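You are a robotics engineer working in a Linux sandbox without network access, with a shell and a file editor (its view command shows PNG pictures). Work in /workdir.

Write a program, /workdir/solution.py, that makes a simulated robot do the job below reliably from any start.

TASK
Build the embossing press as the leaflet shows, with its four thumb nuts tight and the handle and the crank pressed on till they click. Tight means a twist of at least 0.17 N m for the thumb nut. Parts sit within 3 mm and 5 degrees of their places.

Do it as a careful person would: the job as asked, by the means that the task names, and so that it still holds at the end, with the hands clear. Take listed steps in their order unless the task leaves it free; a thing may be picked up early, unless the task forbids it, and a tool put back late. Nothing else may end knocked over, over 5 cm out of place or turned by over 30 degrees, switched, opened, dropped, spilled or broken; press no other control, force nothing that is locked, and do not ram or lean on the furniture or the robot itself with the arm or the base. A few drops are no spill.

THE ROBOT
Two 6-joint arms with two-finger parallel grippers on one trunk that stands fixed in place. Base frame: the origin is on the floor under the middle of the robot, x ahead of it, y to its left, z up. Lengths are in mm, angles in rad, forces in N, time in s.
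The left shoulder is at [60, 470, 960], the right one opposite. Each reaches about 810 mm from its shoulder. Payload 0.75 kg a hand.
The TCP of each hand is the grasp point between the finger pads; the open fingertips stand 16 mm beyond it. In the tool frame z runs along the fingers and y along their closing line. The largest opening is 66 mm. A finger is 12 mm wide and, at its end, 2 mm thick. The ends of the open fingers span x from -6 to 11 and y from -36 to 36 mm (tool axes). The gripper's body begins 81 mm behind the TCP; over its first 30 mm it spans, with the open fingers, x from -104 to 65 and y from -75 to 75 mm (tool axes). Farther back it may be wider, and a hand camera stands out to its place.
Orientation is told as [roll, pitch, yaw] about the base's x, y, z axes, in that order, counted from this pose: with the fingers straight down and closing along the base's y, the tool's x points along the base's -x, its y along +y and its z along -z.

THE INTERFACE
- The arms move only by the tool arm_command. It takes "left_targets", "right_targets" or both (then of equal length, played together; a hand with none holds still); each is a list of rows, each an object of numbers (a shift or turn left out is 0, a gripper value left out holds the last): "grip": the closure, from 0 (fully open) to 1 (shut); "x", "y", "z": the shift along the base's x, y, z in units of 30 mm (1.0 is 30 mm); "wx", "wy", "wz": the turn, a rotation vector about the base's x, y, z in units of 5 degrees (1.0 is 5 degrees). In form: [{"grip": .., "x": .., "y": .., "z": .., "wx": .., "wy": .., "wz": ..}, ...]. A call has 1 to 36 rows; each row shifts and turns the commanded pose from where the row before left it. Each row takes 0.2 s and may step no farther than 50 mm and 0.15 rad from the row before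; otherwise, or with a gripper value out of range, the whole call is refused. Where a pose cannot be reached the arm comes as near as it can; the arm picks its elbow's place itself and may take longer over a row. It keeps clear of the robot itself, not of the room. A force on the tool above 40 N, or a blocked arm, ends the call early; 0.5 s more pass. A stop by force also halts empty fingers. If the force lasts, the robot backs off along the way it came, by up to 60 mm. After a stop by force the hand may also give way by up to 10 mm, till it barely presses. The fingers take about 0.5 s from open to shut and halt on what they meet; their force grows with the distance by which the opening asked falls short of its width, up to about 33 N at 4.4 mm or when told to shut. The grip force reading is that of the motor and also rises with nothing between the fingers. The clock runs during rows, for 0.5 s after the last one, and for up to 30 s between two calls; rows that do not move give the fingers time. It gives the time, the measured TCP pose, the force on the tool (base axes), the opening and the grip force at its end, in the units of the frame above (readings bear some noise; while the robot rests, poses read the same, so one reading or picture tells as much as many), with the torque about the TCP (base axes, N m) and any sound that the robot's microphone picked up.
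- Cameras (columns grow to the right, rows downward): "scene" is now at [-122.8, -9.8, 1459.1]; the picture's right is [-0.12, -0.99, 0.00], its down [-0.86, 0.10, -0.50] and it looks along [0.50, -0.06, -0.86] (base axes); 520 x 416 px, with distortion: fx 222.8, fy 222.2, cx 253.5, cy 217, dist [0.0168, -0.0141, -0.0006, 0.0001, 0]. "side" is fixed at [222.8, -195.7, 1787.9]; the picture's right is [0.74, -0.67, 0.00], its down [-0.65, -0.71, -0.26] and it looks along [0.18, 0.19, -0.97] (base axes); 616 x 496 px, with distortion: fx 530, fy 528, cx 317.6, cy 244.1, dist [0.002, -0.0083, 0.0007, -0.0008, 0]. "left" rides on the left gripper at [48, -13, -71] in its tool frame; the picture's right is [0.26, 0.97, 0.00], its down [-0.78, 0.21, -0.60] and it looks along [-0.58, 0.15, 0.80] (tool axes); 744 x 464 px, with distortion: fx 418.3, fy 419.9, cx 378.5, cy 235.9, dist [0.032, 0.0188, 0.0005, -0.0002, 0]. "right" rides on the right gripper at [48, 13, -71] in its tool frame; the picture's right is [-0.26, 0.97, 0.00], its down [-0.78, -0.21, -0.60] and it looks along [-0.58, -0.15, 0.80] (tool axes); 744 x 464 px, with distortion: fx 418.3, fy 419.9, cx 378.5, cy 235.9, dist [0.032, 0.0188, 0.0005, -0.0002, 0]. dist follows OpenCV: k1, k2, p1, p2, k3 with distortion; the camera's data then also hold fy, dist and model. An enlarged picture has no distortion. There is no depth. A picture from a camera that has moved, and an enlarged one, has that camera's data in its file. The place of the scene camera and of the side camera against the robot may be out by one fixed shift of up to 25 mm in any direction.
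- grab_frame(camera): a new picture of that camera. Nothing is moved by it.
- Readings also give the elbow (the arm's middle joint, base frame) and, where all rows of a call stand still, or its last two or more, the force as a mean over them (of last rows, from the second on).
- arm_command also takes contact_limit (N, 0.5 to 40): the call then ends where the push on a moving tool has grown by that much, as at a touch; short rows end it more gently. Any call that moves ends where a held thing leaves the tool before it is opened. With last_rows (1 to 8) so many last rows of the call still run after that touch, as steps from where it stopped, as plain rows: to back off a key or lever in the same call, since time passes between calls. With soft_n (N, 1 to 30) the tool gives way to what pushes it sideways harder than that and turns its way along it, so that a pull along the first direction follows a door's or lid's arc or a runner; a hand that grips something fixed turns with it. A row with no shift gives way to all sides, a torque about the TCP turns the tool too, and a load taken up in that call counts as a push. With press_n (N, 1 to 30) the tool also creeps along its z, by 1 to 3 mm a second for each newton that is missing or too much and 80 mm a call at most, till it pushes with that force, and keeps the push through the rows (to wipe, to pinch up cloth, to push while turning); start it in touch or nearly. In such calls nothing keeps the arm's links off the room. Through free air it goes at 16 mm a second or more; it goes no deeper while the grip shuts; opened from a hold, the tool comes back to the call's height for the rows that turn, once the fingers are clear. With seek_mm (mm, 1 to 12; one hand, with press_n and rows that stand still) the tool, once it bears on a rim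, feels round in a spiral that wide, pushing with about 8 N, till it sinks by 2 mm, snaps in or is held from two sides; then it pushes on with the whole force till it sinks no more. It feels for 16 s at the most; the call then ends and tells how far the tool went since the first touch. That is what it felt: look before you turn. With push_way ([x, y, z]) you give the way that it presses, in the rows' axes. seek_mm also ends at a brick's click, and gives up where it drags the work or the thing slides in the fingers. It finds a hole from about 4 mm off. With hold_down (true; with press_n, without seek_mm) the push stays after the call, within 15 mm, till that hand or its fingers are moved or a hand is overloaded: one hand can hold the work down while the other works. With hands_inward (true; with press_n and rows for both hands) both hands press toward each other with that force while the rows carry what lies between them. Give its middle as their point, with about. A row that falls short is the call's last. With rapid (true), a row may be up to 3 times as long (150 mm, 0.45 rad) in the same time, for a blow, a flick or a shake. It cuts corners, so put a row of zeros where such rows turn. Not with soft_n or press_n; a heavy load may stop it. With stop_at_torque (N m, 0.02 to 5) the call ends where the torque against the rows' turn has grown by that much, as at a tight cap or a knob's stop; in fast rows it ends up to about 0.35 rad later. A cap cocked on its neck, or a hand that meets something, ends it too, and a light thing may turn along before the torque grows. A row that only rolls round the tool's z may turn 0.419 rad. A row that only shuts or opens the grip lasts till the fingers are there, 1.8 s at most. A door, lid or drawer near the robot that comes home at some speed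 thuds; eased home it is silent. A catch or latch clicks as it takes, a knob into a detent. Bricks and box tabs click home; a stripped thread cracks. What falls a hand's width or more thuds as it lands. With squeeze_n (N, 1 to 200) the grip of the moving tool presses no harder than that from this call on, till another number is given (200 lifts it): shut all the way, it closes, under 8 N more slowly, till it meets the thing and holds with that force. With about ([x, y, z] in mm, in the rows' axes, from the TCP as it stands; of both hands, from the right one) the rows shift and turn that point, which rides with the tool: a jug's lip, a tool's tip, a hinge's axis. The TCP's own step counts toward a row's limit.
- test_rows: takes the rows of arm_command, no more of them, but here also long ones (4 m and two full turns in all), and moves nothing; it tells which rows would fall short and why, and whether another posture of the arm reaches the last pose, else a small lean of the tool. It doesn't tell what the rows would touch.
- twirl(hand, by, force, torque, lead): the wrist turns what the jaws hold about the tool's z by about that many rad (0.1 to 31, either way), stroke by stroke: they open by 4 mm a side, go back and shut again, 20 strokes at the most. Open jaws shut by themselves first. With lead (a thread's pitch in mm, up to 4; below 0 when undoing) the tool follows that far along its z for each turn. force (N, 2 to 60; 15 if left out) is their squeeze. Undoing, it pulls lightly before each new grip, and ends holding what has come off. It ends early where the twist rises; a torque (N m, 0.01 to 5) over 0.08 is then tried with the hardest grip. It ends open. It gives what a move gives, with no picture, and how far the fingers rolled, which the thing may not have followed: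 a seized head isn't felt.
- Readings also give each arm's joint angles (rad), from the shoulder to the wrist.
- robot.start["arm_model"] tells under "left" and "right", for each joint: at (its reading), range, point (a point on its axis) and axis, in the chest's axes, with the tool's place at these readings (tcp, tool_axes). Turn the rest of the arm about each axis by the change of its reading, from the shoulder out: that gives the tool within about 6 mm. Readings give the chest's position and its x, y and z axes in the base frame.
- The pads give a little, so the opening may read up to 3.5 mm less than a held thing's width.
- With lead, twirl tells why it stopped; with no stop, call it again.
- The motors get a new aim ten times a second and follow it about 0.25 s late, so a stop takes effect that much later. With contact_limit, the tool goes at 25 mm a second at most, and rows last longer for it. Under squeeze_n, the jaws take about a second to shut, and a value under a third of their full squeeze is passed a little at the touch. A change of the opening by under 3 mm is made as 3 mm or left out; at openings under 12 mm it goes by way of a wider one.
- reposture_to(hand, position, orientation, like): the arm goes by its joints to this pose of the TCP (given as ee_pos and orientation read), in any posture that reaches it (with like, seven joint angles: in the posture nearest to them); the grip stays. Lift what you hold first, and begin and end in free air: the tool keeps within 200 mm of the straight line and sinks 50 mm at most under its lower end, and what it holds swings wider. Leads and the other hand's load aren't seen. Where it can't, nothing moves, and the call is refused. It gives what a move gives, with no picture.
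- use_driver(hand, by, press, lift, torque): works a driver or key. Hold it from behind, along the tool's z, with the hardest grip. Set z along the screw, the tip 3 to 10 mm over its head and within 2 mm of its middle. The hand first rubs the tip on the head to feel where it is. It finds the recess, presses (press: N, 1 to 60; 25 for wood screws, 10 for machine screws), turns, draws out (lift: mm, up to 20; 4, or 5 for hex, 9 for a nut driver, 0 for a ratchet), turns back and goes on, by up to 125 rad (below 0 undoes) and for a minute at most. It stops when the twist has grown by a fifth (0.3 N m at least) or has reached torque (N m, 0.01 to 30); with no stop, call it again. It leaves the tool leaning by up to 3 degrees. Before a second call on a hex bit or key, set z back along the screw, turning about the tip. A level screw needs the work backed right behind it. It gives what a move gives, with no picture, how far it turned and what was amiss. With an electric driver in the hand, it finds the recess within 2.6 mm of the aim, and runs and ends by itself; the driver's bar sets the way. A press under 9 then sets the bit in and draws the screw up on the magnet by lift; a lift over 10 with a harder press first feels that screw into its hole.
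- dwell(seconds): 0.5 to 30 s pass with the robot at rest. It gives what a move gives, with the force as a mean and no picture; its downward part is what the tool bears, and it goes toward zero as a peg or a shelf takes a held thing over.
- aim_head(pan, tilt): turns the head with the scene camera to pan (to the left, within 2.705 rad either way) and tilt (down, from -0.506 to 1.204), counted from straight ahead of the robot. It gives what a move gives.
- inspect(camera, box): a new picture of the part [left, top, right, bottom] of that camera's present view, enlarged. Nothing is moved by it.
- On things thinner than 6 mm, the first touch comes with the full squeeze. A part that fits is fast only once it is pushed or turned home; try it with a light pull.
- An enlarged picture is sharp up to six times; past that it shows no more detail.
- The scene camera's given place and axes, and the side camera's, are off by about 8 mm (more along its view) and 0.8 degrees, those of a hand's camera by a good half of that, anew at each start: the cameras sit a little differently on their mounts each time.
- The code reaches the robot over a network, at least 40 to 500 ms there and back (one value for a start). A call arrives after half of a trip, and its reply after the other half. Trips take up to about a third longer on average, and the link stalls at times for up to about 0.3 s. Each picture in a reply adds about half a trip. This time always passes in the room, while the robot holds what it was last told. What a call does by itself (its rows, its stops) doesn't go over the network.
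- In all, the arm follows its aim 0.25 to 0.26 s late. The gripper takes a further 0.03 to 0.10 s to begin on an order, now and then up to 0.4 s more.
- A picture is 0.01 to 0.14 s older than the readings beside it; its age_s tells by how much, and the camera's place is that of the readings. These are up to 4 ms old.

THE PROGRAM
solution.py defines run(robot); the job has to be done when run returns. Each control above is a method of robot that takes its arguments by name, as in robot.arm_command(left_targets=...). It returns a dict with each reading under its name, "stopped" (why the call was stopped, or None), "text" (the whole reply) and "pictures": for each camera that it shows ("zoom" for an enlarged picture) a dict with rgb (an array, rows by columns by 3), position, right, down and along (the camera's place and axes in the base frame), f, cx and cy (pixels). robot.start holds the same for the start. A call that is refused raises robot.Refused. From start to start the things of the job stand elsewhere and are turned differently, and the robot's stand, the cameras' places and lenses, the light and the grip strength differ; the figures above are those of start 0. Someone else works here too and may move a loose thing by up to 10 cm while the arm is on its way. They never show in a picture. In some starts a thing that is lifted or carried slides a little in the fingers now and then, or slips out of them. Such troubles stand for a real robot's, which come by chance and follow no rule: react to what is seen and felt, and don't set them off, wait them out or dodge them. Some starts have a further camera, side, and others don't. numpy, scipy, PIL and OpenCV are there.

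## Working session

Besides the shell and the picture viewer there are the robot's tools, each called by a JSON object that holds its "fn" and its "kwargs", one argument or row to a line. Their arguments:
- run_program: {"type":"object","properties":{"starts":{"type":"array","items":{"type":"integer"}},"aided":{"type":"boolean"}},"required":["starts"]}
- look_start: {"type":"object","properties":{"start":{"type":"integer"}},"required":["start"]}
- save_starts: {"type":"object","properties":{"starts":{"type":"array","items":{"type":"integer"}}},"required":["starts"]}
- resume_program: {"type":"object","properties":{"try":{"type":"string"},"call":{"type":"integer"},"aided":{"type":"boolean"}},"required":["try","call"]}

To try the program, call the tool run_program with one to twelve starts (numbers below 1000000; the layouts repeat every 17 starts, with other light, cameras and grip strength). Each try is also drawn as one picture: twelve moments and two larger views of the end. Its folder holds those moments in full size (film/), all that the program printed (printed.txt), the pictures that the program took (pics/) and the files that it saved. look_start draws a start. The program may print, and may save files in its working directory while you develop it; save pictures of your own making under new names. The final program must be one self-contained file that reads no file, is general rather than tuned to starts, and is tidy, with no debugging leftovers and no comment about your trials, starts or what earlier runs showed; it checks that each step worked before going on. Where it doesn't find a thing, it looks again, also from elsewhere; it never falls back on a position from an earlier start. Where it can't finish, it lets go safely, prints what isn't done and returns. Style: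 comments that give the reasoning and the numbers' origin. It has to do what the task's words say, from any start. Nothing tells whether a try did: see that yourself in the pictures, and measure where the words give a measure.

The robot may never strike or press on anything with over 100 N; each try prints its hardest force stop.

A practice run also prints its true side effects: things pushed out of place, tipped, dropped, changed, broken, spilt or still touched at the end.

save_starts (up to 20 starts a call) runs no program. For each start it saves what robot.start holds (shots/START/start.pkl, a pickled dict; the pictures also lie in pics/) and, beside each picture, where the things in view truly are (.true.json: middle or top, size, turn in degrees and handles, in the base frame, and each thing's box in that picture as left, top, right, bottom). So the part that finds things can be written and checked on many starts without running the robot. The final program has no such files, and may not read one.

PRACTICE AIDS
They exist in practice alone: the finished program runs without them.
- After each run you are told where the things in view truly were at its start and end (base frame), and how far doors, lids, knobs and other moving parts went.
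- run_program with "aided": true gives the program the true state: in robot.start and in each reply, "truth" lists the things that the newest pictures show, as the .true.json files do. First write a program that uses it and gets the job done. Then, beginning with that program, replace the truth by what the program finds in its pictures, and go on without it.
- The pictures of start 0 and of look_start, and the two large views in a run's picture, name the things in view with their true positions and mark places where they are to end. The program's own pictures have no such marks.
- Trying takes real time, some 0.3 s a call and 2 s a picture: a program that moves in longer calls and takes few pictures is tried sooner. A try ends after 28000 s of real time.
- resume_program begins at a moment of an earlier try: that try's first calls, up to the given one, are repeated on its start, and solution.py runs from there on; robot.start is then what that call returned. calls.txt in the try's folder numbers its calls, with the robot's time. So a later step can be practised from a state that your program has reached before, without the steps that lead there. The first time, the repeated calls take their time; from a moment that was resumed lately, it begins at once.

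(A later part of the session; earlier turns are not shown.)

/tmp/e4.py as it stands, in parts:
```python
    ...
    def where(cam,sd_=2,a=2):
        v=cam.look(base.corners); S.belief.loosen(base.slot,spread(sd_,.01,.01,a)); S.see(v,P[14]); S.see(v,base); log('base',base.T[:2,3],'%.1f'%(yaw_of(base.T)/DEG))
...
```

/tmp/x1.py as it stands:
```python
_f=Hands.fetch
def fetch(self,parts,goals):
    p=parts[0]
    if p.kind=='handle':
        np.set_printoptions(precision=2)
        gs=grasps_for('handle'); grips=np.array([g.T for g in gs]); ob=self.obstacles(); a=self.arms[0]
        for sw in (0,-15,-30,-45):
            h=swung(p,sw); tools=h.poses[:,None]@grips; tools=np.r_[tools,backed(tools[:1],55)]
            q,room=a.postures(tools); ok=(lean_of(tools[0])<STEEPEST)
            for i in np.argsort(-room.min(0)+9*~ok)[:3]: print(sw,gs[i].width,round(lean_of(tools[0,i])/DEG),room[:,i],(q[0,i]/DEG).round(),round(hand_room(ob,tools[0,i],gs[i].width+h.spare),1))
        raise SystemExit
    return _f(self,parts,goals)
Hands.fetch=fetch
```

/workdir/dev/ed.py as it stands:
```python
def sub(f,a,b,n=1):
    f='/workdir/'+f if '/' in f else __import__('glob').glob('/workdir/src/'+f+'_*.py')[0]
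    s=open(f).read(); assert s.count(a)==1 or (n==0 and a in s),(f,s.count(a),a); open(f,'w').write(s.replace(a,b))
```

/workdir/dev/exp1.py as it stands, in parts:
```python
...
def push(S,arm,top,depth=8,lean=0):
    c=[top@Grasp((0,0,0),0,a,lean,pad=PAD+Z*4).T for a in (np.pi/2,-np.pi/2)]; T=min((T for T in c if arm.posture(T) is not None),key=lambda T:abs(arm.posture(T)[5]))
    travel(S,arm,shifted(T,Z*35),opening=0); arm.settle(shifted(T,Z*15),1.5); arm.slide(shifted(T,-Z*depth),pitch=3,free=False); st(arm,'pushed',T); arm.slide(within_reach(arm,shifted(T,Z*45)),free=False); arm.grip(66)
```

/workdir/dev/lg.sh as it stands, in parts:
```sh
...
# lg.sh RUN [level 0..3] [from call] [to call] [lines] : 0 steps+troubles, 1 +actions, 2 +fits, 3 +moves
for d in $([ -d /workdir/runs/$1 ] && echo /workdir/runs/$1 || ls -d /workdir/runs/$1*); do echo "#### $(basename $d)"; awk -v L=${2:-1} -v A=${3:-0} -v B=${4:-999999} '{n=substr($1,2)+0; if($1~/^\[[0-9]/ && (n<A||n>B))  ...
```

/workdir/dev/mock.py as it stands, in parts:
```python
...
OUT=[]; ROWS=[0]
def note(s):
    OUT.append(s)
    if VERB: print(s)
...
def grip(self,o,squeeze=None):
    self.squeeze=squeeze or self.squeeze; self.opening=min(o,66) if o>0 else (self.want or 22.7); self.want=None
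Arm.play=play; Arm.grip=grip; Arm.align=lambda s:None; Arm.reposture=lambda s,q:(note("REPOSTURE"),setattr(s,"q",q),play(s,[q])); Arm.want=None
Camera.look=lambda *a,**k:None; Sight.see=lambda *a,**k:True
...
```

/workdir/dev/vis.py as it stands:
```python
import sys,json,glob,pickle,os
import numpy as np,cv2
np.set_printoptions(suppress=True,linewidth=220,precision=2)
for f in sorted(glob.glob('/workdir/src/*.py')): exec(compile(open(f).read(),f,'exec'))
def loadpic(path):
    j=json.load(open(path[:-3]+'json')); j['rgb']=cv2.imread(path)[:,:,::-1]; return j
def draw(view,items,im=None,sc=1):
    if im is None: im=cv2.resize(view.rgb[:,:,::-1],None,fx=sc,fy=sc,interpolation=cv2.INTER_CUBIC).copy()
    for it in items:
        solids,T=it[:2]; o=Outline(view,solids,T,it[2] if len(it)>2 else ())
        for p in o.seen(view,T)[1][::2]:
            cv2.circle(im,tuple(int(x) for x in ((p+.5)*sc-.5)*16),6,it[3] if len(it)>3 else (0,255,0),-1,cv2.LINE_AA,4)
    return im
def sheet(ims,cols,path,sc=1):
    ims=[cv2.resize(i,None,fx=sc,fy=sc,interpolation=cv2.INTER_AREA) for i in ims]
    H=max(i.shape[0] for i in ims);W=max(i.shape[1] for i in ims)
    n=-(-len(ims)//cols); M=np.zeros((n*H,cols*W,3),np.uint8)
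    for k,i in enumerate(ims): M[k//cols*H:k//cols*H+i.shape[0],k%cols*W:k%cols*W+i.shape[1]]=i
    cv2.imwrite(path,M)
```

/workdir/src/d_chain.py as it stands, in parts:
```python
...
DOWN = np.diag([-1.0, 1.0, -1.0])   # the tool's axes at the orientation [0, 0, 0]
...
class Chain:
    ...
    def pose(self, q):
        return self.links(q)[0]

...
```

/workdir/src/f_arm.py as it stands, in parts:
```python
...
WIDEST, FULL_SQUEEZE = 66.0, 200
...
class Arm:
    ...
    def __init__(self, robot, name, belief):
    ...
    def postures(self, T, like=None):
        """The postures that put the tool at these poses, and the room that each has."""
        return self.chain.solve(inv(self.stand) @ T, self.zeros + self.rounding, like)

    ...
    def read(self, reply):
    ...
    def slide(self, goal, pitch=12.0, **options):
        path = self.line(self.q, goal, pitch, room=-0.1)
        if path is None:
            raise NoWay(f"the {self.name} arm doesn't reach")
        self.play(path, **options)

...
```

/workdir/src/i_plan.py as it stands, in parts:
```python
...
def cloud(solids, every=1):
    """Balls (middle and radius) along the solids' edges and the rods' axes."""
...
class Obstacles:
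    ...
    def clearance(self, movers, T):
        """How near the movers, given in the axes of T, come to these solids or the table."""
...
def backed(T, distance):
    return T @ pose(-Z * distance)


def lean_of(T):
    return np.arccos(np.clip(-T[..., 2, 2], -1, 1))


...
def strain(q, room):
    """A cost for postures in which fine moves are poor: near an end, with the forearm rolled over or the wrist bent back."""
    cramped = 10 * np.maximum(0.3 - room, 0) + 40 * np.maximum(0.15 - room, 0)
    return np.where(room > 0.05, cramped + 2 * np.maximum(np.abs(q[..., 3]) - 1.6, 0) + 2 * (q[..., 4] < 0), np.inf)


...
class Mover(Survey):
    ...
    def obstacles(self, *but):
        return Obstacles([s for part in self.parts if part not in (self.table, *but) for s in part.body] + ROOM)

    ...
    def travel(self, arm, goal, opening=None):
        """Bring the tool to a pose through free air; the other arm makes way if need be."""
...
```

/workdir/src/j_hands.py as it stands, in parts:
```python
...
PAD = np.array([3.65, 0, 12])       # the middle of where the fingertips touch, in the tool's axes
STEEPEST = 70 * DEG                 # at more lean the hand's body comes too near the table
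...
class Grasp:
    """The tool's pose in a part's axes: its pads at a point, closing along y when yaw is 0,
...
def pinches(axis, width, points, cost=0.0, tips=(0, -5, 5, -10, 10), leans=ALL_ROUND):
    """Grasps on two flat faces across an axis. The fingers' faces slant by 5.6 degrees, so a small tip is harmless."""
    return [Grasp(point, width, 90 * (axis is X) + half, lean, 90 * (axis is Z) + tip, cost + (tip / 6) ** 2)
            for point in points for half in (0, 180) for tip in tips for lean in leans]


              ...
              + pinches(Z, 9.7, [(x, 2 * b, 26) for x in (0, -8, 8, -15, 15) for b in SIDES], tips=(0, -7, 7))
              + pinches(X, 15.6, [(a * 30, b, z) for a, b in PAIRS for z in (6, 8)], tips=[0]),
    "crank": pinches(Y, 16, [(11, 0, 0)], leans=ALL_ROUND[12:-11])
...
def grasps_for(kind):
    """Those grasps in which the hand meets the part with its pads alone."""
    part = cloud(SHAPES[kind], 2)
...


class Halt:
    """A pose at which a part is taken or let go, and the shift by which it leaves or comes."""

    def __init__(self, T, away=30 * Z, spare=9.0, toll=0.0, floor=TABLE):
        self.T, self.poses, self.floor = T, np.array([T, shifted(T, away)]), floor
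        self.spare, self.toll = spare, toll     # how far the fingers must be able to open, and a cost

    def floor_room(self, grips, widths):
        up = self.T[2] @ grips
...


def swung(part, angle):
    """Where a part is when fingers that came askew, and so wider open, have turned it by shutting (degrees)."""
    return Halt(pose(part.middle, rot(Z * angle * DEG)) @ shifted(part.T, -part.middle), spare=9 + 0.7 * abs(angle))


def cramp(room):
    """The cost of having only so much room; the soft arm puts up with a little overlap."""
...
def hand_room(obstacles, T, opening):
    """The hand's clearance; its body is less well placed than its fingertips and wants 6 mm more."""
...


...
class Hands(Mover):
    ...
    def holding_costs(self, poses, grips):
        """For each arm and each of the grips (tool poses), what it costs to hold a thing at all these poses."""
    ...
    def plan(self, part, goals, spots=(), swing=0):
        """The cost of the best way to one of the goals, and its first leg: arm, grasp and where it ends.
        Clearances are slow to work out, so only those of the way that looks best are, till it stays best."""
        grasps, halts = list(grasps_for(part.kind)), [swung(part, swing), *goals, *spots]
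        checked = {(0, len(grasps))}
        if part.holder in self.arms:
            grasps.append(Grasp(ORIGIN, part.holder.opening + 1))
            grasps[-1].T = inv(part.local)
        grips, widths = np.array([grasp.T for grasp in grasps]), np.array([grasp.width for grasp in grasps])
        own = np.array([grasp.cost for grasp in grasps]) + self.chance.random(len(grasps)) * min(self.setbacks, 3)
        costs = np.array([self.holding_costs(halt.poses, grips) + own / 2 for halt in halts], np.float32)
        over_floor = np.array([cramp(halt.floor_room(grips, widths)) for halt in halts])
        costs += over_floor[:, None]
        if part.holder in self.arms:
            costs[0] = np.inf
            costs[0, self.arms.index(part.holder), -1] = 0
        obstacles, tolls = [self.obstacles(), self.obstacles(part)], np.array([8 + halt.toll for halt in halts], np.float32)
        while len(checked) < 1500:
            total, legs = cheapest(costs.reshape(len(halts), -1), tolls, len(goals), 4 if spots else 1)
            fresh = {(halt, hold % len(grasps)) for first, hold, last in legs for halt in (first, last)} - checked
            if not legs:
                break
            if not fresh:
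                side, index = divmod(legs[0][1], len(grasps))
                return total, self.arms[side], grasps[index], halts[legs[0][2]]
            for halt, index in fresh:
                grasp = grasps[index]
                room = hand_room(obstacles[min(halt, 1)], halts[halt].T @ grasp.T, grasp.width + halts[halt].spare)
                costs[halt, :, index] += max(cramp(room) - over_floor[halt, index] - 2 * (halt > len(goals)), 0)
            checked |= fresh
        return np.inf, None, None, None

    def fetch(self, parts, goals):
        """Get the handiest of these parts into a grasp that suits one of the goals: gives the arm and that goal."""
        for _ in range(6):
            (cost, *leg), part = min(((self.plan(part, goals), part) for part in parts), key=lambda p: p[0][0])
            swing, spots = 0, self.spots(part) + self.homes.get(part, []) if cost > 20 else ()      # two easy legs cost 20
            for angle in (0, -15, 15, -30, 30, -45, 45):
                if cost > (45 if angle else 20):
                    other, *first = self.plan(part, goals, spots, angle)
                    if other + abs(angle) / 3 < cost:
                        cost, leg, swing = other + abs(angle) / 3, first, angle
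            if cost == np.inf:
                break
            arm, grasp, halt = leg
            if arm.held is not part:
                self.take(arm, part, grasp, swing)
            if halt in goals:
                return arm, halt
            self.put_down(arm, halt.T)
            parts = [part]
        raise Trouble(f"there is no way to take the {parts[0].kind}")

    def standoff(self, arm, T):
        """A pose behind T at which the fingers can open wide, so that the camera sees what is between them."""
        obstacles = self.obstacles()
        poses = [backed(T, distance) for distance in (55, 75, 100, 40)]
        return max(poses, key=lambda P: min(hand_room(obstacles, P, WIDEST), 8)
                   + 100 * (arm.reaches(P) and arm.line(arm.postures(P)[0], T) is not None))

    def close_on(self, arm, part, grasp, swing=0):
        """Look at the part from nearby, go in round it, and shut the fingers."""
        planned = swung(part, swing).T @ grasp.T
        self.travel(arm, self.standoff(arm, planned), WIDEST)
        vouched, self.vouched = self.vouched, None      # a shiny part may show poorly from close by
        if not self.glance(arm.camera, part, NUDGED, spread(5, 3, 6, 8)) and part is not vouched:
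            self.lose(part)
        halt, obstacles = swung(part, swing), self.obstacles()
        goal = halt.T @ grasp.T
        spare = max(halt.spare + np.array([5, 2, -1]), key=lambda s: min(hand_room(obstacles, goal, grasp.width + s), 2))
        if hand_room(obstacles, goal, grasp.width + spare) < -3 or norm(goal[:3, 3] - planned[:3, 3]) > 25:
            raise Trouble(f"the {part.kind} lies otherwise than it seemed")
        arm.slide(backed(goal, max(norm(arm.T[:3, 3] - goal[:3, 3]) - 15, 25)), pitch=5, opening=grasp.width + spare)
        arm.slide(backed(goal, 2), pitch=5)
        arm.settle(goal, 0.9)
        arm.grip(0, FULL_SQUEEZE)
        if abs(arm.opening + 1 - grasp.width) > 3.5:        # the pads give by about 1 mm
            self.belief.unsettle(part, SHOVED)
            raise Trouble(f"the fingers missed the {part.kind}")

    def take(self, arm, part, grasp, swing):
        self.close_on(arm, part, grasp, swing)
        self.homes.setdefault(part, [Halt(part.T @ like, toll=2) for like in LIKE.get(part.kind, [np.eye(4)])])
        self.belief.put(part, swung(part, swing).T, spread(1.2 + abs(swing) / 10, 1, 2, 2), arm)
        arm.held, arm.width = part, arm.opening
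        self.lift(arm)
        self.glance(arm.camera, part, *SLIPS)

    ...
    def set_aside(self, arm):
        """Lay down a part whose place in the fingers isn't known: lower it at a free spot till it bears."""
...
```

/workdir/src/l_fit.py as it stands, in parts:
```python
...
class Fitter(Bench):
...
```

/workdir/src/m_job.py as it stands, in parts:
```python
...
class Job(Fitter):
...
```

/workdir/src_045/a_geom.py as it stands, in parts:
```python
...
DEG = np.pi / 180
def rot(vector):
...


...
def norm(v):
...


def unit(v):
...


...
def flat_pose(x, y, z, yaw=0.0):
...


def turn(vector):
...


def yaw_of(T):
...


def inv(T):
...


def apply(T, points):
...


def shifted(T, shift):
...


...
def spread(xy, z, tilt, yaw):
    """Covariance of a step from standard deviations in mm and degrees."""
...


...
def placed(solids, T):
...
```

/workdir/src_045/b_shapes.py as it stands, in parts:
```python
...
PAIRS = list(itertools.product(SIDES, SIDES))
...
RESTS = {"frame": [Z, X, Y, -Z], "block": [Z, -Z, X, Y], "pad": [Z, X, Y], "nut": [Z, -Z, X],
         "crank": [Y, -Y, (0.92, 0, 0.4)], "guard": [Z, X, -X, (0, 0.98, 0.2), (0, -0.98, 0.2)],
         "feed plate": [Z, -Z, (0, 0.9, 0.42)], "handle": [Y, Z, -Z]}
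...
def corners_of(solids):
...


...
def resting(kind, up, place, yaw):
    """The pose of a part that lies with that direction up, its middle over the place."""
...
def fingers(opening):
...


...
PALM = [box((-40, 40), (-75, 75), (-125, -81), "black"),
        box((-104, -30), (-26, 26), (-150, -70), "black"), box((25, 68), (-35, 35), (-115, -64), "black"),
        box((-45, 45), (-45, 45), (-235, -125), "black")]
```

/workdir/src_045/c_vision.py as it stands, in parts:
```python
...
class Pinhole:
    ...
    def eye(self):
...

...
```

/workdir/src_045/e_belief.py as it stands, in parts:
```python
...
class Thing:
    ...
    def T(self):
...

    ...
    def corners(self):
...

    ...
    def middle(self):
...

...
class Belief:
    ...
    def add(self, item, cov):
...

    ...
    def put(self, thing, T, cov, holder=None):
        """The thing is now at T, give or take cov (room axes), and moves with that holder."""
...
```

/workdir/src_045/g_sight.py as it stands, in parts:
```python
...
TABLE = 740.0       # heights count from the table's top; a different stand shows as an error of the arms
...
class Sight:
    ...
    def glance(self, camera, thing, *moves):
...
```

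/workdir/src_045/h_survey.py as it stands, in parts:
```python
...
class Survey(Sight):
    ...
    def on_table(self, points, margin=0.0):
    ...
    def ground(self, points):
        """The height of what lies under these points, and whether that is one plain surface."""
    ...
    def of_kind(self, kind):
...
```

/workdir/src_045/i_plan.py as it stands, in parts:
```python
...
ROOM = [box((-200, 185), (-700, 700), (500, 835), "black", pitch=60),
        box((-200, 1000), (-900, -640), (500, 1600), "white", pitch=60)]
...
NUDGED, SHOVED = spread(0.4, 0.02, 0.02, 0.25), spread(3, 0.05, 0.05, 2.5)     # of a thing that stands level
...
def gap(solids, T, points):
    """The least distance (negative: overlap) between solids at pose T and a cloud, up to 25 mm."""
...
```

```bash
cd /workdir && cat > /tmp/e3.py <<'E'
exec(open('/workdir/dev/ed.py').read())
sub('j','''    return [Grasp(point, width, 90 * (axis is X) + half, lean, 90 * (axis is Z) + tip, cost + (tip / 6) ** 2)
''','''    return [Grasp(point, width, 90 * (axis is X) + half, lean, (90 + half) * (axis is Z) + tip, cost + (tip / 6) ** 2)
''')
E
python /tmp/e3.py;X=/tmp/x1.py OMP_NUM_THREADS=1 ONLY=handle timeout 550 python dev/mock.py 11 | cut -c1-250 | head -40;  (OMP_NUM_THREADS=1 ONLY=handle timeout 550 python dev/mock.py 1 2 3 4 5 6 7 8 > /tmp/m1.txt & OMP_NUM_THREADS=1 ONLY=handle timeout 550 python dev/mock.py 9 10 11 12 13 14 15 16 17 > /tmp/m2.txt; wait; cat /tmp/m1.txt /tmp/m2.txt | sed 's/REPOSTURE/*/g' | cut -c1-330)
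```

```text
0 9.7 8 [-1. -1. -1.] [  16.   79.   11.    7.   94. -127.] 2.5
0 9.7 8 [-1. -1. -1.] [19. 79. 11. -6. 85. 56.] 0.8
0 9.7 1 [-1. -1. -1.] [17. 79. 11.  1. 89. 54.] 0.1
-15 9.7 31 [-1. -1. -1.] [  12.   81.   11.   24.  108. -144.] -0.9
-15 9.7 6 [-1. -1. -1.] [19. 79. 11. -5. 93. 40.] -2.6
-15 9.7 10 [-1. -1. -1.] [18. 79. 11.  0. 99. 39.] -3.0
-30 9.7 53 [-0.07  0.01  0.2 ] [ 23.  74.  38. -48.  27.  70.] -8.9
-30 9.7 45 [-0.07  0.    0.21] [ 23.  74.  33. -29.  34.  52.] -1.0
-30 9.7 45 [-0.11 -0.04  0.19] [  23.   76.   29.  -28.   35. -129.] -20.1
-45 9.7 53 [-0.02  0.05 -0.01] [ 19.  71.  43. -20.  14.  32.] -8.9
-45 9.7 45 [-0.03  0.04  0.18] [19. 72. 38. -6. 26. 19.] -1.7
-45 9.7 53 [-0.06  0.01  0.01] [ 19.  74.  38. -16.  16.  29.] -9.1
## 1 7s cpu 155s sim blo:L15>[415. 360.] AT [465. -70.] -135 press:L25 press:R60 * han:L41(-1.9)>[490. 123.] han:L23>68 * * press:R0
## 2 4s cpu 131s sim AT [370. -60.] -127 press:L5 press:R60 * han:L36>[353. 132.] han:L23>68 * * press:R0
## 3 5s cpu 155s sim blo:L8>[490. 150.] AT [385. -20.] -126 press:L0 press:R56 * han:L30>[415. 168.] han:L23>68 * * press:R0
## 4 15s cpu 151s sim blo:L0>[325. 360.] AT [375. -70.] -128 press:L10 press:R60 * han:L28(-1.7) sw45>[352. 128.] han:L23>67 * * press:R0
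## 5 5s cpu 133s sim blo:L0>[295. 165.] AT [350.  -5.] -122 press:L0 press:R56 * han:L38>53(-0.1) * press:L0
## 6 4s cpu 133s sim blo:L0>[355. 420.] AT [400. -10.] -126 press:L0 press:R61 * han:L22>22 * press:R0
## 7 6s cpu 128s sim AT [415. -20.] -128 press:L5 press:R61 * han:L34(-2.1)>[445. 192.] han:L23>67 * * press:R0
## 8 7s cpu 161s sim blo:L0>[325. 390.] han:L22>[405. 409.] AT [375. -40.] -126 press:L5 press:R64 * han:L23>67 * * press:R0
## 9 7s cpu 156s sim blo:L8>[310. 330.] AT [ 370. -110.] -131 press:L20 press:R56 han:L33(0.0)>[413.  87.] han:L23>68 * press:R0
## 10 5s cpu 139s sim AT [375. -10.] -124 press:L0 press:R64 * han:L17>[388. 187.] han:L23>67 * * press:L0 *
## 11 23s cpu 45s sim AT [470. -15.] -132 press:L15 press:R65 * !!there is no way to take the handle !!there is no way to take the handle FAILED
## 12 2s cpu 115s sim AT [375.  -5.] -124 press:L0 press:R64 * han:L12>7 * press:L0
## 13 4s cpu 110s sim AT [ 370. -100.] -130 press:L20 press:R56 han:L38>53(-0.2) press:R0
## 14 6s cpu 159s sim blo:L8>[460. 150.] AT [350. -20.] -123 press:L0 press:R56 * han:L13(-2.0)>[338. 177.] han:L23(0.3)>68 * * press:L0 *
## 15 3s cpu 105s sim AT [360. -10.] -123 press:L0 press:R60 * han:L21>53(-0.1) * press:L0
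## 16 5s cpu 131s sim AT [ 385. -125.] -133 press:L25 press:R60 * han:L39(-1.0) sw-15>[428.  72.] han:L23>68 * * press:R0
## 17 7s cpu 167s sim blo:L0>[370. 435.] AT [420.  -5.] -128 press:L5 press:R60 * han:L26(-1.1)>[398. 198.] han:L23>67 * * press:L5 *
```

```bash
cd /workdir && cat > /tmp/e3.py <<'E'
exec(open('/workdir/dev/ed.py').read())
sub('j','''              + pinches(X, 15.6,''','''              + pinches(Z, 37.5, [(a * 30, b, 12.25) for a, b in PAIRS], 4, [0])
              + pinches(X, 15.6,''')
E
python /tmp/e3.py; (OMP_NUM_THREADS=1 ONLY=handle timeout 550 python dev/mock.py 1 4 7 > /tmp/m1.txt & OMP_NUM_THREADS=1 ONLY=handle timeout 550 python dev/mock.py 11 14 16 17 > /tmp/m2.txt; wait; cat /tmp/m1.txt /tmp/m2.txt | sed 's/REPOSTURE/*/g' | cut -c1-330)
```

```text
## 1 7s cpu 155s sim blo:L15>[415. 360.] AT [465. -70.] -135 press:L25 press:R60 * han:L41(-1.9)>[490. 123.] han:L23>68 * * press:R0
## 4 17s cpu 151s sim blo:L0>[325. 360.] AT [375. -70.] -128 press:L10 press:R60 * han:L28(-1.7) sw45>[352. 128.] han:L23>67 * * press:R0
## 7 9s cpu 136s sim AT [415. -20.] -128 press:L5 press:R61 * han:L42>[372. 177.] han:L23>67 * * press:R0
## 11 31s cpu 45s sim AT [470. -15.] -132 press:L15 press:R65 * !!there is no way to take the handle !!there is no way to take the handle FAILED
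## 14 7s cpu 159s sim blo:L8>[460. 150.] AT [350. -20.] -123 press:L0 press:R56 * han:L13(-2.0)>[338. 177.] han:L23(0.3)>68 * * press:L0 *
## 16 5s cpu 131s sim AT [ 385. -125.] -133 press:L25 press:R60 * han:L39(-1.0) sw-15>[428.  72.] han:L23>68 * * press:R0
## 17 6s cpu 167s sim blo:L0>[370. 435.] AT [420.  -5.] -128 press:L5 press:R60 * han:L26(-1.1)>[398. 198.] han:L23>67 * * press:L5 *
```

```bash
cd /workdir && sed -i 's/\[:3\]: print(sw,/[:5]: print(sw,/; s/(0,-15,-30,-45)/(-15,-30,-45)/; s/gs\[i\].width+h.spare),1))/gs[i].width+h.spare),1),[(t.kind,round(Obstacles(t.body).clearance(fingers(gs[i].width+h.spare)+PALM,tools[0,i]))) for t in self.parts if Obstacles(t.body).clearance(fingers(gs[i].width+h.spare)+PALM,tools[0,i])<0])/' /tmp/x1.py; X=/tmp/x1.py OMP_NUM_THREADS=1 ONLY=handle timeout 550 python dev/mock.py 11 | cut -c1-200 | head -40
```

```text
-15 37.5 60 [-0.19 -0.09  0.06] [ 33.  81.  26. -65.  50.  89.] -14.8 [('base', -7), ("small parts' tray", -9), ('tray', -7), ('table', -7), ('leaflet', -7), ('frame', -7), ('frame', -7), ('guard', -7
-15 37.5 60 [-0.19 -0.09  0.06] [ 33.  81.  28. -66.  50. -89.] -47.2 [('base', -41), ("small parts' tray", -41), ('tray', -41), ('table', -41), ('leaflet', -41), ('frame', -41), ('frame', -41), ('gua
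-15 37.5 60 [-0.2  -0.1   0.06] [ 33.  81.  26. -65.  50.  89.] -16.6 [('base', -9), ("small parts' tray", -11), ('tray', -9), ('table', -9), ('leaflet', -9), ('frame', -9), ('frame', -9), ('guard', -
-15 37.5 60 [-0.2  -0.1   0.05] [ 33.  81.  27. -66.  50. -89.] -49.2 [('base', -43), ("small parts' tray", -43), ('tray', -43), ('table', -43), ('leaflet', -43), ('frame', -43), ('frame', -43), ('gua
-15 37.5 67 [-0.21 -0.11  0.02] [ 34.  82.  29. -78.  51. 100.] -27.2 [('base', -19), ("small parts' tray", -21), ('tray', -19), ('table', -19), ('leaflet', -19), ('frame', -19), ('frame', -19), ('gua
-30 37.5 52 [0.05 0.12 0.26] [ 28.  67.  51. -64.  30. -96.] -30.4 [('base', -24), ("small parts' tray", -24), ('tray', -24), ('table', -24), ('leaflet', -24), ('frame', -24), ('frame', -24), ('guard'
-30 37.5 52 [0.05 0.11 0.26] [ 28.  67.  50. -61.  30.  81.] -5.9 []
-30 37.5 60 [0.04 0.12 0.24] [ 29.  67.  55. -85.  30. 104.] -12.8 [('base', -7), ("small parts' tray", -7), ('tray', -7), ('table', -7), ('leaflet', -7), ('frame', -7), ('frame', -7), ('guard', -7), 
-30 37.5 52 [0.04 0.11 0.25] [ 28.  67.  51. -64.  29. -96.] -32.4 [('base', -26), ("small parts' tray", -26), ('tray', -26), ('table', -26), ('leaflet', -26), ('frame', -26), ('frame', -26), ('guard'
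-30 37.5 52 [0.04 0.11 0.25] [ 28.  68.  50. -62.  30.  81.] -7.9 [("small parts' tray", -2)]
-45 37.5 60 [0.12 0.12 0.23] [ 23.  63.  66.  57. -15. 132.] -47.2 [('base', -41), ("small parts' tray", -41), ('tray', -41), ('table', -41), ('leaflet', -41), ('frame', -41), ('frame', -41), ('guard'
-45 37.5 60 [0.12 0.13 0.24] [ 23.  63.  66.  57. -15. 133.] -49.2 [('base', -43), ("small parts' tray", -43), ('tray', -43), ('table', -43), ('leaflet', -43), ('frame', -43), ('frame', -43), ('guard'
-45 37.5 45 [0.11 0.18 0.16] [  23.   63.   55.  -29.   20. -142.] -13.1 [('base', -7), ("small parts' tray", -7), ('tray', -7), ('table', -7), ('leaflet', -7), ('frame', -7), ('frame', -7), ('guard',
-45 37.5 60 [0.12 0.11 0.22] [ 23.  63.  65.  61. -14. -51.] -14.8 [('base', -9), ("small parts' tray", -9), ('tray', -9), ('table', -9), ('leaflet', -9), ('frame', -9), ('frame', -9), ('guard', -9), 
-45 37.5 60 [0.13 0.11 0.22] [ 23.  63.  65.  61. -14. -52.] -12.8 [('base', -7), ("small parts' tray", -7), ('tray', -7), ('table', -7), ('leaflet', -7), ('frame', -7), ('frame', -7), ('guard', -7), 
```

```bash
cd /workdir && cat > /tmp/e3.py <<'E'
exec(open('/workdir/dev/ed.py').read())
sub('j','''    def __init__(self, T, away=30 * Z, spare=9.0, toll=0.0, floor=TABLE):
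        self.T, self.poses, self.floor = T, np.array([T, shifted(T, away)]), floor
        self.spare, self.toll = spare, toll     # how far the fingers must be able to open, and a cost
''','''    def __init__(self, T, away=30 * Z, spare=9.0, toll=0.0, floor=TABLE, swing=0):
        self.T, self.poses, self.floor, self.swing = T, np.array([T, shifted(T, away)]), floor, swing
        self.spare, self.toll = spare + 0.5 * abs(swing), toll     # how far the fingers must be able to open, and a cost

    def askew(self, grips):
        """The fingers may come askew by the swing (degrees), and turn the part by shutting."""
        R = rot(self.T[2, :3] * self.swing * DEG)
        pads, turned = grips[..., :3, :3] @ PAD + grips[..., :3, 3], pose(axes=R) @ grips
        turned[..., :3, 3] += pads - pads @ R.T
        return turned

    def tool(self, grasp):
        return self.T @ self.askew(grasp.T)
''')
sub('j','''def swung(part, angle):
    """Where a part is when fingers that came askew, and so wider open, have turned it by shutting (degrees)."""
    return Halt(pose(part.middle, rot(Z * angle * DEG)) @ shifted(part.T, -part.middle), spare=9 + 0.7 * abs(angle))


''','')
sub('j','[swung(part, swing), *goals, *spots]','[Halt(part.T, swing=swing), *goals, *spots]')
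sub('j','self.holding_costs(halt.poses, grips) + own / 2','self.holding_costs(halt.poses, halt.askew(grips)) + own / 2')
sub('j','''        costs += over_floor[:, None]
''','''        costs += over_floor[:, None]
        costs[0, :, widths + halts[0].spare > WIDEST] = np.inf
''')
sub('j','halts[halt].T @ grasp.T, grasp.width','halts[halt].tool(grasp), grasp.width')
sub('j','planned = swung(part, swing).T @ grasp.T','planned = Halt(part.T, swing=swing).tool(grasp)')
sub('j','''        halt, obstacles = swung(part, swing), self.obstacles()
        goal = halt.T @ grasp.T
''','''        halt, obstacles = Halt(part.T, swing=swing), self.obstacles()
        goal = halt.tool(grasp)
''')
sub('j','self.belief.put(part, swung(part, swing).T, spread(1.2 + abs(swing) / 10, 1, 2, 2), arm)','''T = Halt(part.T, swing=swing).tool(grasp) @ inv(grasp.T)
        self.belief.put(part, T, spread(1.2 + abs(swing) / 10, 1, 2, 2), arm)''')
sub('j','for a, b in PAIRS for z in (6, 8)]','for a, b in PAIRS for z in (4, 6, 8)]')
sub('i','return np.where(room > 0.05, cramped','return np.where(room > 0.025, cramped')
E
python /tmp/e3.py; (OMP_NUM_THREADS=1 ONLY=handle timeout 550 python dev/mock.py 1 4 7 > /tmp/m1.txt & OMP_NUM_THREADS=1 ONLY=handle timeout 550 python dev/mock.py 11 14 16 17 > /tmp/m2.txt; wait; cat /tmp/m1.txt /tmp/m2.txt | sed 's/REPOSTURE/*/g' | cut -c1-330)
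```

```text
## 1 9s cpu 155s sim blo:L15>[415. 360.] AT [465. -70.] -135 press:L25 press:R60 * han:L41(-1.9)>[490. 123.] han:L23>68 * * press:R0
## 4 18s cpu 150s sim blo:L0>[325. 360.] AT [375. -70.] -128 press:L10 press:R60 * han:L28(-1.7) sw30>[352. 128.] han:L23>67 * * press:R0
## 7 6s cpu 136s sim AT [415. -20.] -128 press:L5 press:R61 * han:L42>[372. 177.] han:L23>67 * * press:R0
## 11 32s cpu 45s sim AT [470. -15.] -132 press:L15 press:R65 * !!there is no way to take the handle !!there is no way to take the handle FAILED
## 14 6s cpu 154s sim blo:L8>[460. 150.] AT [350. -20.] -123 press:L0 press:R56 * han:L13(-1.4)>[338. 177.] han:L23(0.3)>68 * * press:L0 *
## 16 4s cpu 132s sim AT [ 385. -125.] -133 press:L25 press:R60 * han:L48(-2.1)>[428.  72.] han:L23>68 * * press:R0
## 17 8s cpu 158s sim blo:L0>[370. 435.] AT [420.  -5.] -128 press:L5 press:R60 * han:L26(-0.8)>[398. 198.] han:L23>67 * * press:L5 *
```

```bash
cd /workdir && cat > /tmp/x1.py <<'E'
_f=Hands.fetch
def fetch(self,parts,goals):
    p=parts[0]
    if p.kind=='handle':
        np.set_printoptions(precision=2)
        p.local=resting('handle',Y,np.r_[p.middle[:2],TABLE],yaw_of(p.T))
        gs=grasps_for('handle'); grips=np.array([g.T for g in gs]); ob=self.obstacles(); a=self.arms[0]
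        for sw in (-15,-30,-45,15,30,45):
            h=Halt(p.T,swing=sw); tools=h.poses[:,None]@h.askew(grips); tools=np.r_[tools,backed(tools[:1],55)]
            q,room=a.postures(tools); ok=(lean_of(tools[0])<STEEPEST)&(h.floor_room(grips,np.array([g.width for g in gs]))>-2)
            n=0
            for i in np.argsort(-room.min(0)+9*~ok)[:40]:
                r=hand_room(ob,tools[0,i],gs[i].width+h.spare)
                if r>-6 and n<3 and room.min(0)[i]>-1: n+=1; print(sw,gs[i].width,round(lean_of(tools[0,i])/DEG),room[:,i],(q[0,i]/DEG).round(),round(r,1),[t.kind for t in self.parts if Obstacles(t.body).clearance(fingers(gs[i].width+h.spare)+PALM,tools[0,i])<0][:3])
    return _f(self,parts,goals)
Hands.fetch=fetch
E
X=/tmp/x1.py OMP_NUM_THREADS=1 ONLY=handle timeout 550 python dev/mock.py 11 | cut -c1-200 | head -19
```

```text
-30 9.7 45 [-0.04  0.02  0.22] [ 23.  73.  36. -31.  33.  53.] -0.5 ['handle']
-30 9.7 45 [-0.08 -0.01  0.21] [ 22.  74.  32. -28.  34.  50.] 0.4 []
-30 9.7 45 [-0.11 -0.04  0.19] [ 22.  77.  27. -26.  36.  47.] 0.4 []
-45 9.7 45 [0.01 0.08 0.16] [19. 69. 42. -7. 23. 19.] -2.8 ['base', "small parts' tray", 'tray']
-45 37.5 45 [0.01 0.08 0.25] [ 24.  69.  42. -25.  27.  34.] 1.2 []
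-45 37.5 45 [0.01 0.07 0.25] [ 24.  70.  42. -26.  27.  34.] -0.3 ['base', "small parts' tray", 'tray']
30 15.6 38 [-0.15 -0.07  0.2 ] [21. 79. 20.  2. 44. -3.] -3.9 ['handle']
-30 9.7 45 [-0.06  0.    0.21] [ 23.  74.  33. -30.  34.  52.] -0.5 ['handle']
-30 9.7 45 [-0.1  -0.03  0.2 ] [ 23.  76.  29. -27.  35.  49.] 0.4 []
-30 9.7 45 [-0.15 -0.07  0.18] [ 22.  78.  23. -25.  38.  46.] 0.4 []
-45 9.7 45 [-0.    0.06  0.17] [20. 70. 41. -7. 24. 19.] -2.8 ['base', "small parts' tray", 'tray']
-45 37.5 45 [-0.    0.06  0.25] [ 25.  70.  40. -25.  28.  34.] 1.2 []
-45 37.5 45 [-0.01  0.06  0.25] [ 25.  70.  40. -25.  28.  34.] -0.3 ['base', "small parts' tray", 'tray']
## 11 40s cpu 45s sim AT [470. -15.] -132 press:L15 press:R65 REPOSTURE !!there is no way to take the handle !!there is no way to take the handle FAILED
```

```bash
cd /workdir && cat > /tmp/e4.py <<'E'
exec(open('/workdir/dev/ed.py').read())
sub('j','''            if cost == np.inf:
                break
''','''            if cost == np.inf and part.holder in self.arms:
                self.set_aside(part.holder)
            elif cost == np.inf:
                self.shove(part)
            if cost == np.inf:
                break
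''')
sub('j','''    def standoff(self, arm, T):''','''    def shove(self, part):
        """Push a part that no grasp suits along with the shut fingertips: toward an arm, and into the open."""
        arm = min(self.arms, key=lambda a: norm(a.chain.shoulder - part.middle))
        outward = unit((part.middle - arm.chain.shoulder) * (1, 1, 0))
        everything, others, dots = self.obstacles(), self.obstacles(part), cloud(part.body)
        leans = np.array([flat_pose(0, 0, 0, np.arctan2(outward[1], outward[0])) @ turn(-Y * lean * DEG) @ pose(axes=DOWN)
                          @ pose(-PAD) for lean in range(-20, 61, 5)])
        level, pushes = max(part.middle[2], part.corners[:, 2].min() + 8), []
        for angle, offset in itertools.product(np.arange(0, 360, 20) * DEG, range(-30, 31, 15)):
            way, across = rot(Z * angle).T[:2]
            met = np.abs((dots[:, :3] - part.middle) @ across - offset) < dots[:, 3] + 4
            if met.sum() > 4:
                behind = ((part.middle - dots[met, :3]) @ way + dots[met, 3]).max() + 14
                start = np.r_[part.middle[:2], level] + offset * across - behind * way
                tools = np.array([pose(start), pose(start + 55 * way)])[:, None] @ leans
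                costs = strain(*arm.postures(tools)).max(0) + 2 * lean_of(leans)
                room = others.clearance(part.solids, shifted(part.T, 30 * way + 2 * Z))
                pushes.append((costs.min() + 4 * way @ outward - room + 3 * self.chance.random(), *tools[:, costs.argmin()]))
        for cost, start, end in sorted(pushes, key=lambda push: push[0]):
            if cost < np.inf and hand_room(everything, start, 0) > 1 and all(
                    hand_room(others, T, 0) > 1 for T in np.linspace(start, end, 5)):
                self.travel(arm, backed(start, 55), WIDEST)
                was = part.middle
                self.glance(arm.camera, part, NUDGED, SHOVED)
                start, end = (shifted(T, part.middle - was) for T in (start, end))
                arm.grip(0)
                arm.slide(start, pitch=4)
                part.lost = True
                arm.slide(end, pitch=4)
                return arm.slide(backed(end, 55), opening=WIDEST / 3)

    def standoff(self, arm, T):''')
sub('j','''            if cost == np.inf and part.holder in self.arms:
                self.set_aside(part.holder)
            elif cost == np.inf:
                self.shove(part)
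            if cost == np.inf:
                break
''','''            if cost == np.inf:
                if part.holder in self.arms:
                    self.set_aside(part.holder)
                else:
                    self.shove(part)
                break
''')
E
python /tmp/e4.py; cat > dev/drops.py <<'E'
# X hook for the mock: every kind in every rest at random free places
import copy
KINDS=os.environ['KINDS'].split(','); rng=np.random.default_rng(int(os.environ.get('SEED',0))); tried=set()
_put=Fitter.mount
def mount(self,seat):
    if seat.kind in KINDS and seat.kind not in tried:
        tried.add(seat.kind)
        for up in RESTS.get(seat.kind,[Z]):
            res=[]
            for k in range(int(os.environ.get('N',4))):
                J,s=copy.deepcopy((self,seat),{id(self.robot):self.robot,id(Z):Z,id(X):X})
                s.part=[p for p in J.of_kind(s.kind) if p.holder is None][0]; ob=J.obstacles(s.part,J.trays[0])
                while True:
                    pl=np.array([rng.uniform(300,620),rng.uniform(-300,400),0.]); T=resting(s.kind,up,pl,rng.uniform(0,7))
                    c=apply(T,corners_of(s.part.solids)); lv,plain=J.ground(c); T=shifted(T,Z*lv)
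                    if plain and J.on_table(c).all() and gap(ob.solids,np.eye(4),cloud(placed(s.part.solids,T)))>4: break
                J.belief.put(s.part,T,NUDGED); OUT.clear()
                try: _m(J,s)
                except Trouble as e: OUT.append('!!'+str(e)[:28])
                res.append(' '.join(o for o in OUT if not o.startswith(('>[','REPO'))).replace(s.kind[:3]+':','').replace(' >','>'))
            print(seat.kind,np.array(up).round(1).tolist(),' | '.join(res),flush=True)
        OUT.clear()
        if tried==set(KINDS): raise SystemExit
    _put(self,seat)
Fitter.mount=mount
Job.snap_on=lambda self,seat,*a:self.mount(seat)
_sh=Hands.shove
def shove(self,p): p.lost=False; _sh(self,p); note('SHOVE%d'%p.lost)
Hands.shove=shove
E
export OMP_NUM_THREADS=1 ONLY=none X=dev/drops.py; (KINDS="frame,block,steel roller,brass roller,pad" timeout 560 python dev/mock.py 3 > /tmp/m1.txt 2>&1 & KINDS="guard,feed plate,bridge,nut,crank,handle" timeout 560 python dev/mock.py 3 > /tmp/m2.txt 2>&1; wait; cat /tmp/m1.txt /tmp/m2.txt | cut -c1-260)
```

```text
frame [0.0, 0.0, 1.0] R15>15 | R23>22 | L15>15 | R15>15
frame [1.0, 0.0, 0.0] SHOVE1 !!there is no way to take the  | L45(-1.0)>45 | R45 R15>15 | L23(-30.6) sw-45>68
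frame [0.0, 1.0, 0.0] R23 sw-45 LACK23 L15>15 LACK13 | R38 sw-30 R15>15 | L45 sw45 L15>15 | L52>38
frame [-0.0, -0.0, -1.0] SHOVE1 !!there is no way to take the  | SHOVE1 !!there is no way to take the  | SHOVE1 !!there is no way to take the  | SHOVE1 !!there is no way to take the 
block [0.0, 0.0, 1.0] L18>18 | R12>12 | L15>15 | L15>15
block [-0.0, -0.0, -1.0] R52 sw-30 R23 L30>60 | SHOVE1 !!there is no way to take the  | SHOVE0 !!there is no way to take the  | R52(-25.8) sw30 L30>60
block [1.0, 0.0, 0.0] R52(-27.6) sw30 LACK18 L15>15 | L38(-2.6) sw-15 L15>15 | R38 sw-45 R12>12 | SHOVE1 !!there is no way to take the 
block [0.0, 1.0, 0.0] L0 L30>60 | L45 L30>60 | L45 sw-30>46(0.7) | L45 sw30 L30>60
steel roller [0.0, 0.0, 1.0] R20>0 | L15(-1.1)>5(0.6) | L21>7(0.3) | R20>0
brass roller [0.0, 0.0, 1.0] R30(0.8)>10 | L12>12 | R36 L10>10 | L10>10
pad [0.0, 0.0, 1.0] L5>5(0.2) | L5(-0.4)>5(0.2) | R12>12(-1.2) | L0>0(-0.3)
pad [1.0, 0.0, 0.0] SHOVE1 !!there is no way to take the  | SHOVE0 !!there is no way to take the  | SHOVE0 !!there is no way to take the  | SHOVE1 !!there is no way to take the 
pad [0.0, 1.0, 0.0] R52 sw-45 LACK7 R30 L0>0(-0.3) | L30 sw30>60(-1.5) | SHOVE0 !!there is no way to take the  | SHOVE1 !!there is no way to take the 
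guard [0.0, 0.0, 1.0] R0 L0>0 | L0>0 | L0>0 | R23 L0>0
guard [1.0, 0.0, 0.0] SHOVE1 !!there is no way to take the  | L38 L0>0 | R30 sw-30 L0>0 | L45 L0>0
guard [-1.0, -0.0, -0.0] SHOVE1 !!there is no way to take the  | R45(0.7) L0>0 | SHOVE1 !!there is no way to take the  | L38>53
guard [0.0, 1.0, 0.2] L11 L0>0 | R69 sw-15 L0>0 | R11 sw-45 R25>25(-0.8) | R41(-13.6) sw-45 L0>0
guard [0.0, -1.0, 0.2] L26 L0>0 | L26 L0>0 | SHOVE1 !!there is no way to take the  | L18 L0>0
feed plate [0.0, 0.0, 1.0] L15>19(0.5) | L32(-2.1) L15>19(0.4) | R13>17(0.3) LACK7 | L26>28(0.0)
feed plate [-0.0, -0.0, -1.0] SHOVE1 !!there is no way to take the  | SHOVE1 !!there is no way to take the  | SHOVE1 !!there is no way to take the  | SHOVE1 !!there is no way to take the 
feed plate [0.0, 0.9, 0.4] !!the left arm doesn't reach | SHOVE1 !!there is no way to take the  | SHOVE1 !!there is no way to take the  | SHOVE1 !!there is no way to take the 
bridge [0.0, 0.0, 1.0] L0>0 | L0(1.0)>0 | R30(-6.8) sw15 R15(-0.1)>15 | L38(-1.6)>37
nut [0.0, 0.0, 1.0] R15>15 | L15>15 | L30>30 | L15>15
nut [-0.0, -0.0, -1.0] SHOVE1 !!there is no way to take the  | SHOVE0 !!there is no way to take the  | SHOVE1 !!there is no way to take the  | SHOVE1 !!there is no way to take the 
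nut [1.0, 0.0, 0.0] L45>45 | R45>45 | R33>60 | R30 L30>60
crank [0.0, 1.0, 0.0] L46(-0.6) L1 R46>30 | R18 R36(-1.7) R41>41 | R25(-0.8) LACK9 L36(-2.2) L1 R46>30 | L39(-15.2) sw-15 L1 R46>30
crank [-0.0, -1.0, -0.0] L48(-1.8) R46>30 | L46(0.1) R46>30 | L39(0.7) sw-45 L1 R46>30 | SHOVE1 !!there is no way to take the 
crank [0.9, 0.0, 0.4] R8 R46>30 | L1 R46>30 | R48 R15 R46>30 | L1 R46>30
handle [0.0, 1.0, 0.0] L23>68 | R30>60 | L23>68 | R30 R30>60
handle [0.0, 0.0, 1.0] L8>8 | R5>5 | L8>7 | R0>0
handle [-0.0, -0.0, -1.0] L52 L23>67 | R52 R15 R30>60 | L45 L23>67 | L52 sw-15 L23>67
```

```bash
cd /workdir && grep -h -i -o "stopped[^;|]*" runs/*/log.txt | sed 's/[0-9]\+/N/g' | sort | uniq -c | sort -rn | head -12; grep -i "TROUBLE.*\(left the\|slipp\|no longer\|lost\)" runs/*/log.txt | sed 's/; the commanded pose is now the measured one//' | cut -c1-220 | tail -20; for r in runs/045_*; do echo $(basename $r) $(awk '/== STEP/{s=$7" "$8} /SLID/{match($0,/SLID \[[^]]*\]/); l[s]=substr($0,RSTART+5,RLENGTH-5)} END{for(k in l) if(k!~/roller/) print k,l[k]}' $r/log.txt | sed 's/cpu//; s/  */ /g'); done | cut -c1-250
```

```text
     52 stopped in row N (right hand): the force on the tool passed its limit at N N (the readings are from after the stop)
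     15 stopped in row N (left hand): the held thing left the tool
     10 stopped in row N (left hand): the arm was blocked (hand on the other arm)
      6 stopped in row N (right hand): the held thing left the tool
      3 stopped in row N (right hand): the arm was blocked (upper arm on something outside)
      3 stopped in row N (right hand): the arm was blocked (hand on the robot's body)
      2 stopped: the jaws are shut, and hold nothing
      2 stopped in row N (left hand): the torque grew by the amount asked
      1 stopped: the grip shut on nothing
runs/039_start5/log.txt:[169 334s] !! TROUBLE stopped in row 5 (right hand): the held thing left the tool @ set_base>drag>play>send>call
runs/043_start3/log.txt:[581 912s] !! TROUBLE stopped in row 5 (left hand): the held thing left the tool @ mount>insert>travel>play>send>call
runs/045_start0/log.txt:[121 240s] !! TROUBLE stopped in row 4 (right hand): the held thing left the tool @ set_base>drag>play>send>call
runs/045_start6/log.txt:[922 1448s] !! TROUBLE stopped in row 1 (left hand): the held thing left the tool @ screw_down>relax>play>send>call
runs/045_start7/log.txt:[68 134s] !! TROUBLE stopped in row 6 (left hand): the held thing left the tool @ set_base>drag>play>send>call
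045_start0 feed plate [-2.6 -0.4 2. -1.1 -0.1 -0.5]
045_start1 frame [ 8.2 0.8 -2.6 -1.2 8.7 0.6]
045_start10
045_start12
045_start13
045_start2
045_start3 crank [ 0.7 0.2 -1.3 -0.1 3.6 0.5]
045_start4
045_start6
045_start7 crank [-10.9 1. -15.3 1.6 22.6 0.9]
045_start8
045_start9 block [-1.6 0. 1.5 -0. -3.8 -0.1] crank [ -1.7 -0.2 -1.5 -0.3 -10.3 -0.1]
```

```bash
cd /workdir && cat > /tmp/t2.py <<'E'
exec(open('/workdir/dev/vis.py').read())
def both(kind,u1,u2):
    gs=grasps_for(kind); grips=np.array([g.T for g in gs]); w=np.array([g.width for g in gs]); out=[]
    H=[Halt(resting(kind,u,Z*TABLE,0)) for u in (u1,u2)]
    fr=np.array([h.floor_room(grips,w) for h in H]); ln=np.array([lean_of(h.T@grips) for h in H])/DEG
    ob=Obstacles(ROOM)
    for i in np.argsort(-fr.min(0)+99*(ln.max(0)>70))[:2]:
        print(kind,u1,u2,w[i],fr[:,i],ln[:,i].round(),[round(hand_room(ob,shifted(h.T,X*500)@grips[i],w[i]+9),1) for h in H])
both('nut',-Z,X);both('nut',Z,X);both('block',-Z,Y);both('block',Y,Z);both('block',X,Z);both('pad',Y,Z);both('pad',X,Z);both('frame',-Z,Y);both('frame',X,Z);both('guard',-X,Z)
E
python /tmp/t2.py | sed 's/np.float64//g'
```

```text
nut [-0. -0. -1.] [1. 0. 0.] 23.6 [ -0.94 -13.53] [30. 60.] [(-0.9), (-11.5)]
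nut [-0. -0. -1.] [1. 0. 0.] 23.6 [ -1.33 -13.94] [45. 45.] [(-1.3), (-11.9)]
nut [0. 0. 1.] [1. 0. 0.] 23.6 [-0.1  -0.59] [38. 52.] [(1.9), (1.4)]
nut [0. 0. 1.] [1. 0. 0.] 23.6 [-3.66  3.72] [52. 38.] [(-1.7), (5.7)]
block [-0. -0. -1.] [0. 1. 0.] 23.2 [5.52 4.21] [38. 52.] [(7.5), (6.2)]
block [-0. -0. -1.] [0. 1. 0.] 23.2 [3.26 4.21] [38. 52.] [(5.3), (6.2)]
block [0. 1. 0.] [0. 0. 1.] 23.2 [4.21 5.76] [52. 38.] [(6.2), (7.8)]
block [0. 1. 0.] [0. 0. 1.] 23.2 [4.21 5.76] [52. 38.] [(6.2), (7.8)]
block [1. 0. 0.] [0. 0. 1.] 34.0 [3.12 1.21] [38. 52.] [(5.1), (3.2)]
block [1. 0. 0.] [0. 0. 1.] 34.0 [-1.19  5.52] [52. 38.] [(0.8), (7.5)]
pad [0. 1. 0.] [0. 0. 1.] 23.2 [4.21 0.52] [52. 38.] [(6.2), (2.5)]
pad [0. 1. 0.] [0. 0. 1.] 23.2 [ 4.21 -1.74] [52. 38.] [(6.2), (0.3)]
pad [1. 0. 0.] [0. 0. 1.] 23.2 [-54.11  -1.09] [80. 10.] [(-52.1), (-1.1)]
pad [1. 0. 0.] [0. 0. 1.] 23.2 [-54.11   1.91] [80. 10.] [(-52.1), (1.9)]
frame [-0. -0. -1.] [0. 1. 0.] 16.0 [12.41 23.63] [23. 68.] [(12.4), 19.0]
frame [-0. -0. -1.] [0. 1. 0.] 16.0 [12.06 36.27] [30. 60.] [(12.1), 19.0]
frame [1. 0. 0.] [0. 0. 1.] 22.8 [ 2.41 16.02] [23. 68.] [(2.4), (18.0)]
frame [1. 0. 0.] [0. 0. 1.] 22.8 [ 2.41 21.63] [23. 68.] [(2.4), 19.0]
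guard [-1. -0. -0.] [0. 0. 1.] 41 [ 2.91 20.7 ] [23. 68.] [(2.9), 19.0]
guard [-1. -0. -0.] [0. 0. 1.] 41 [ 2.91 29.63] [23. 68.] [(2.9), 19.0]
```

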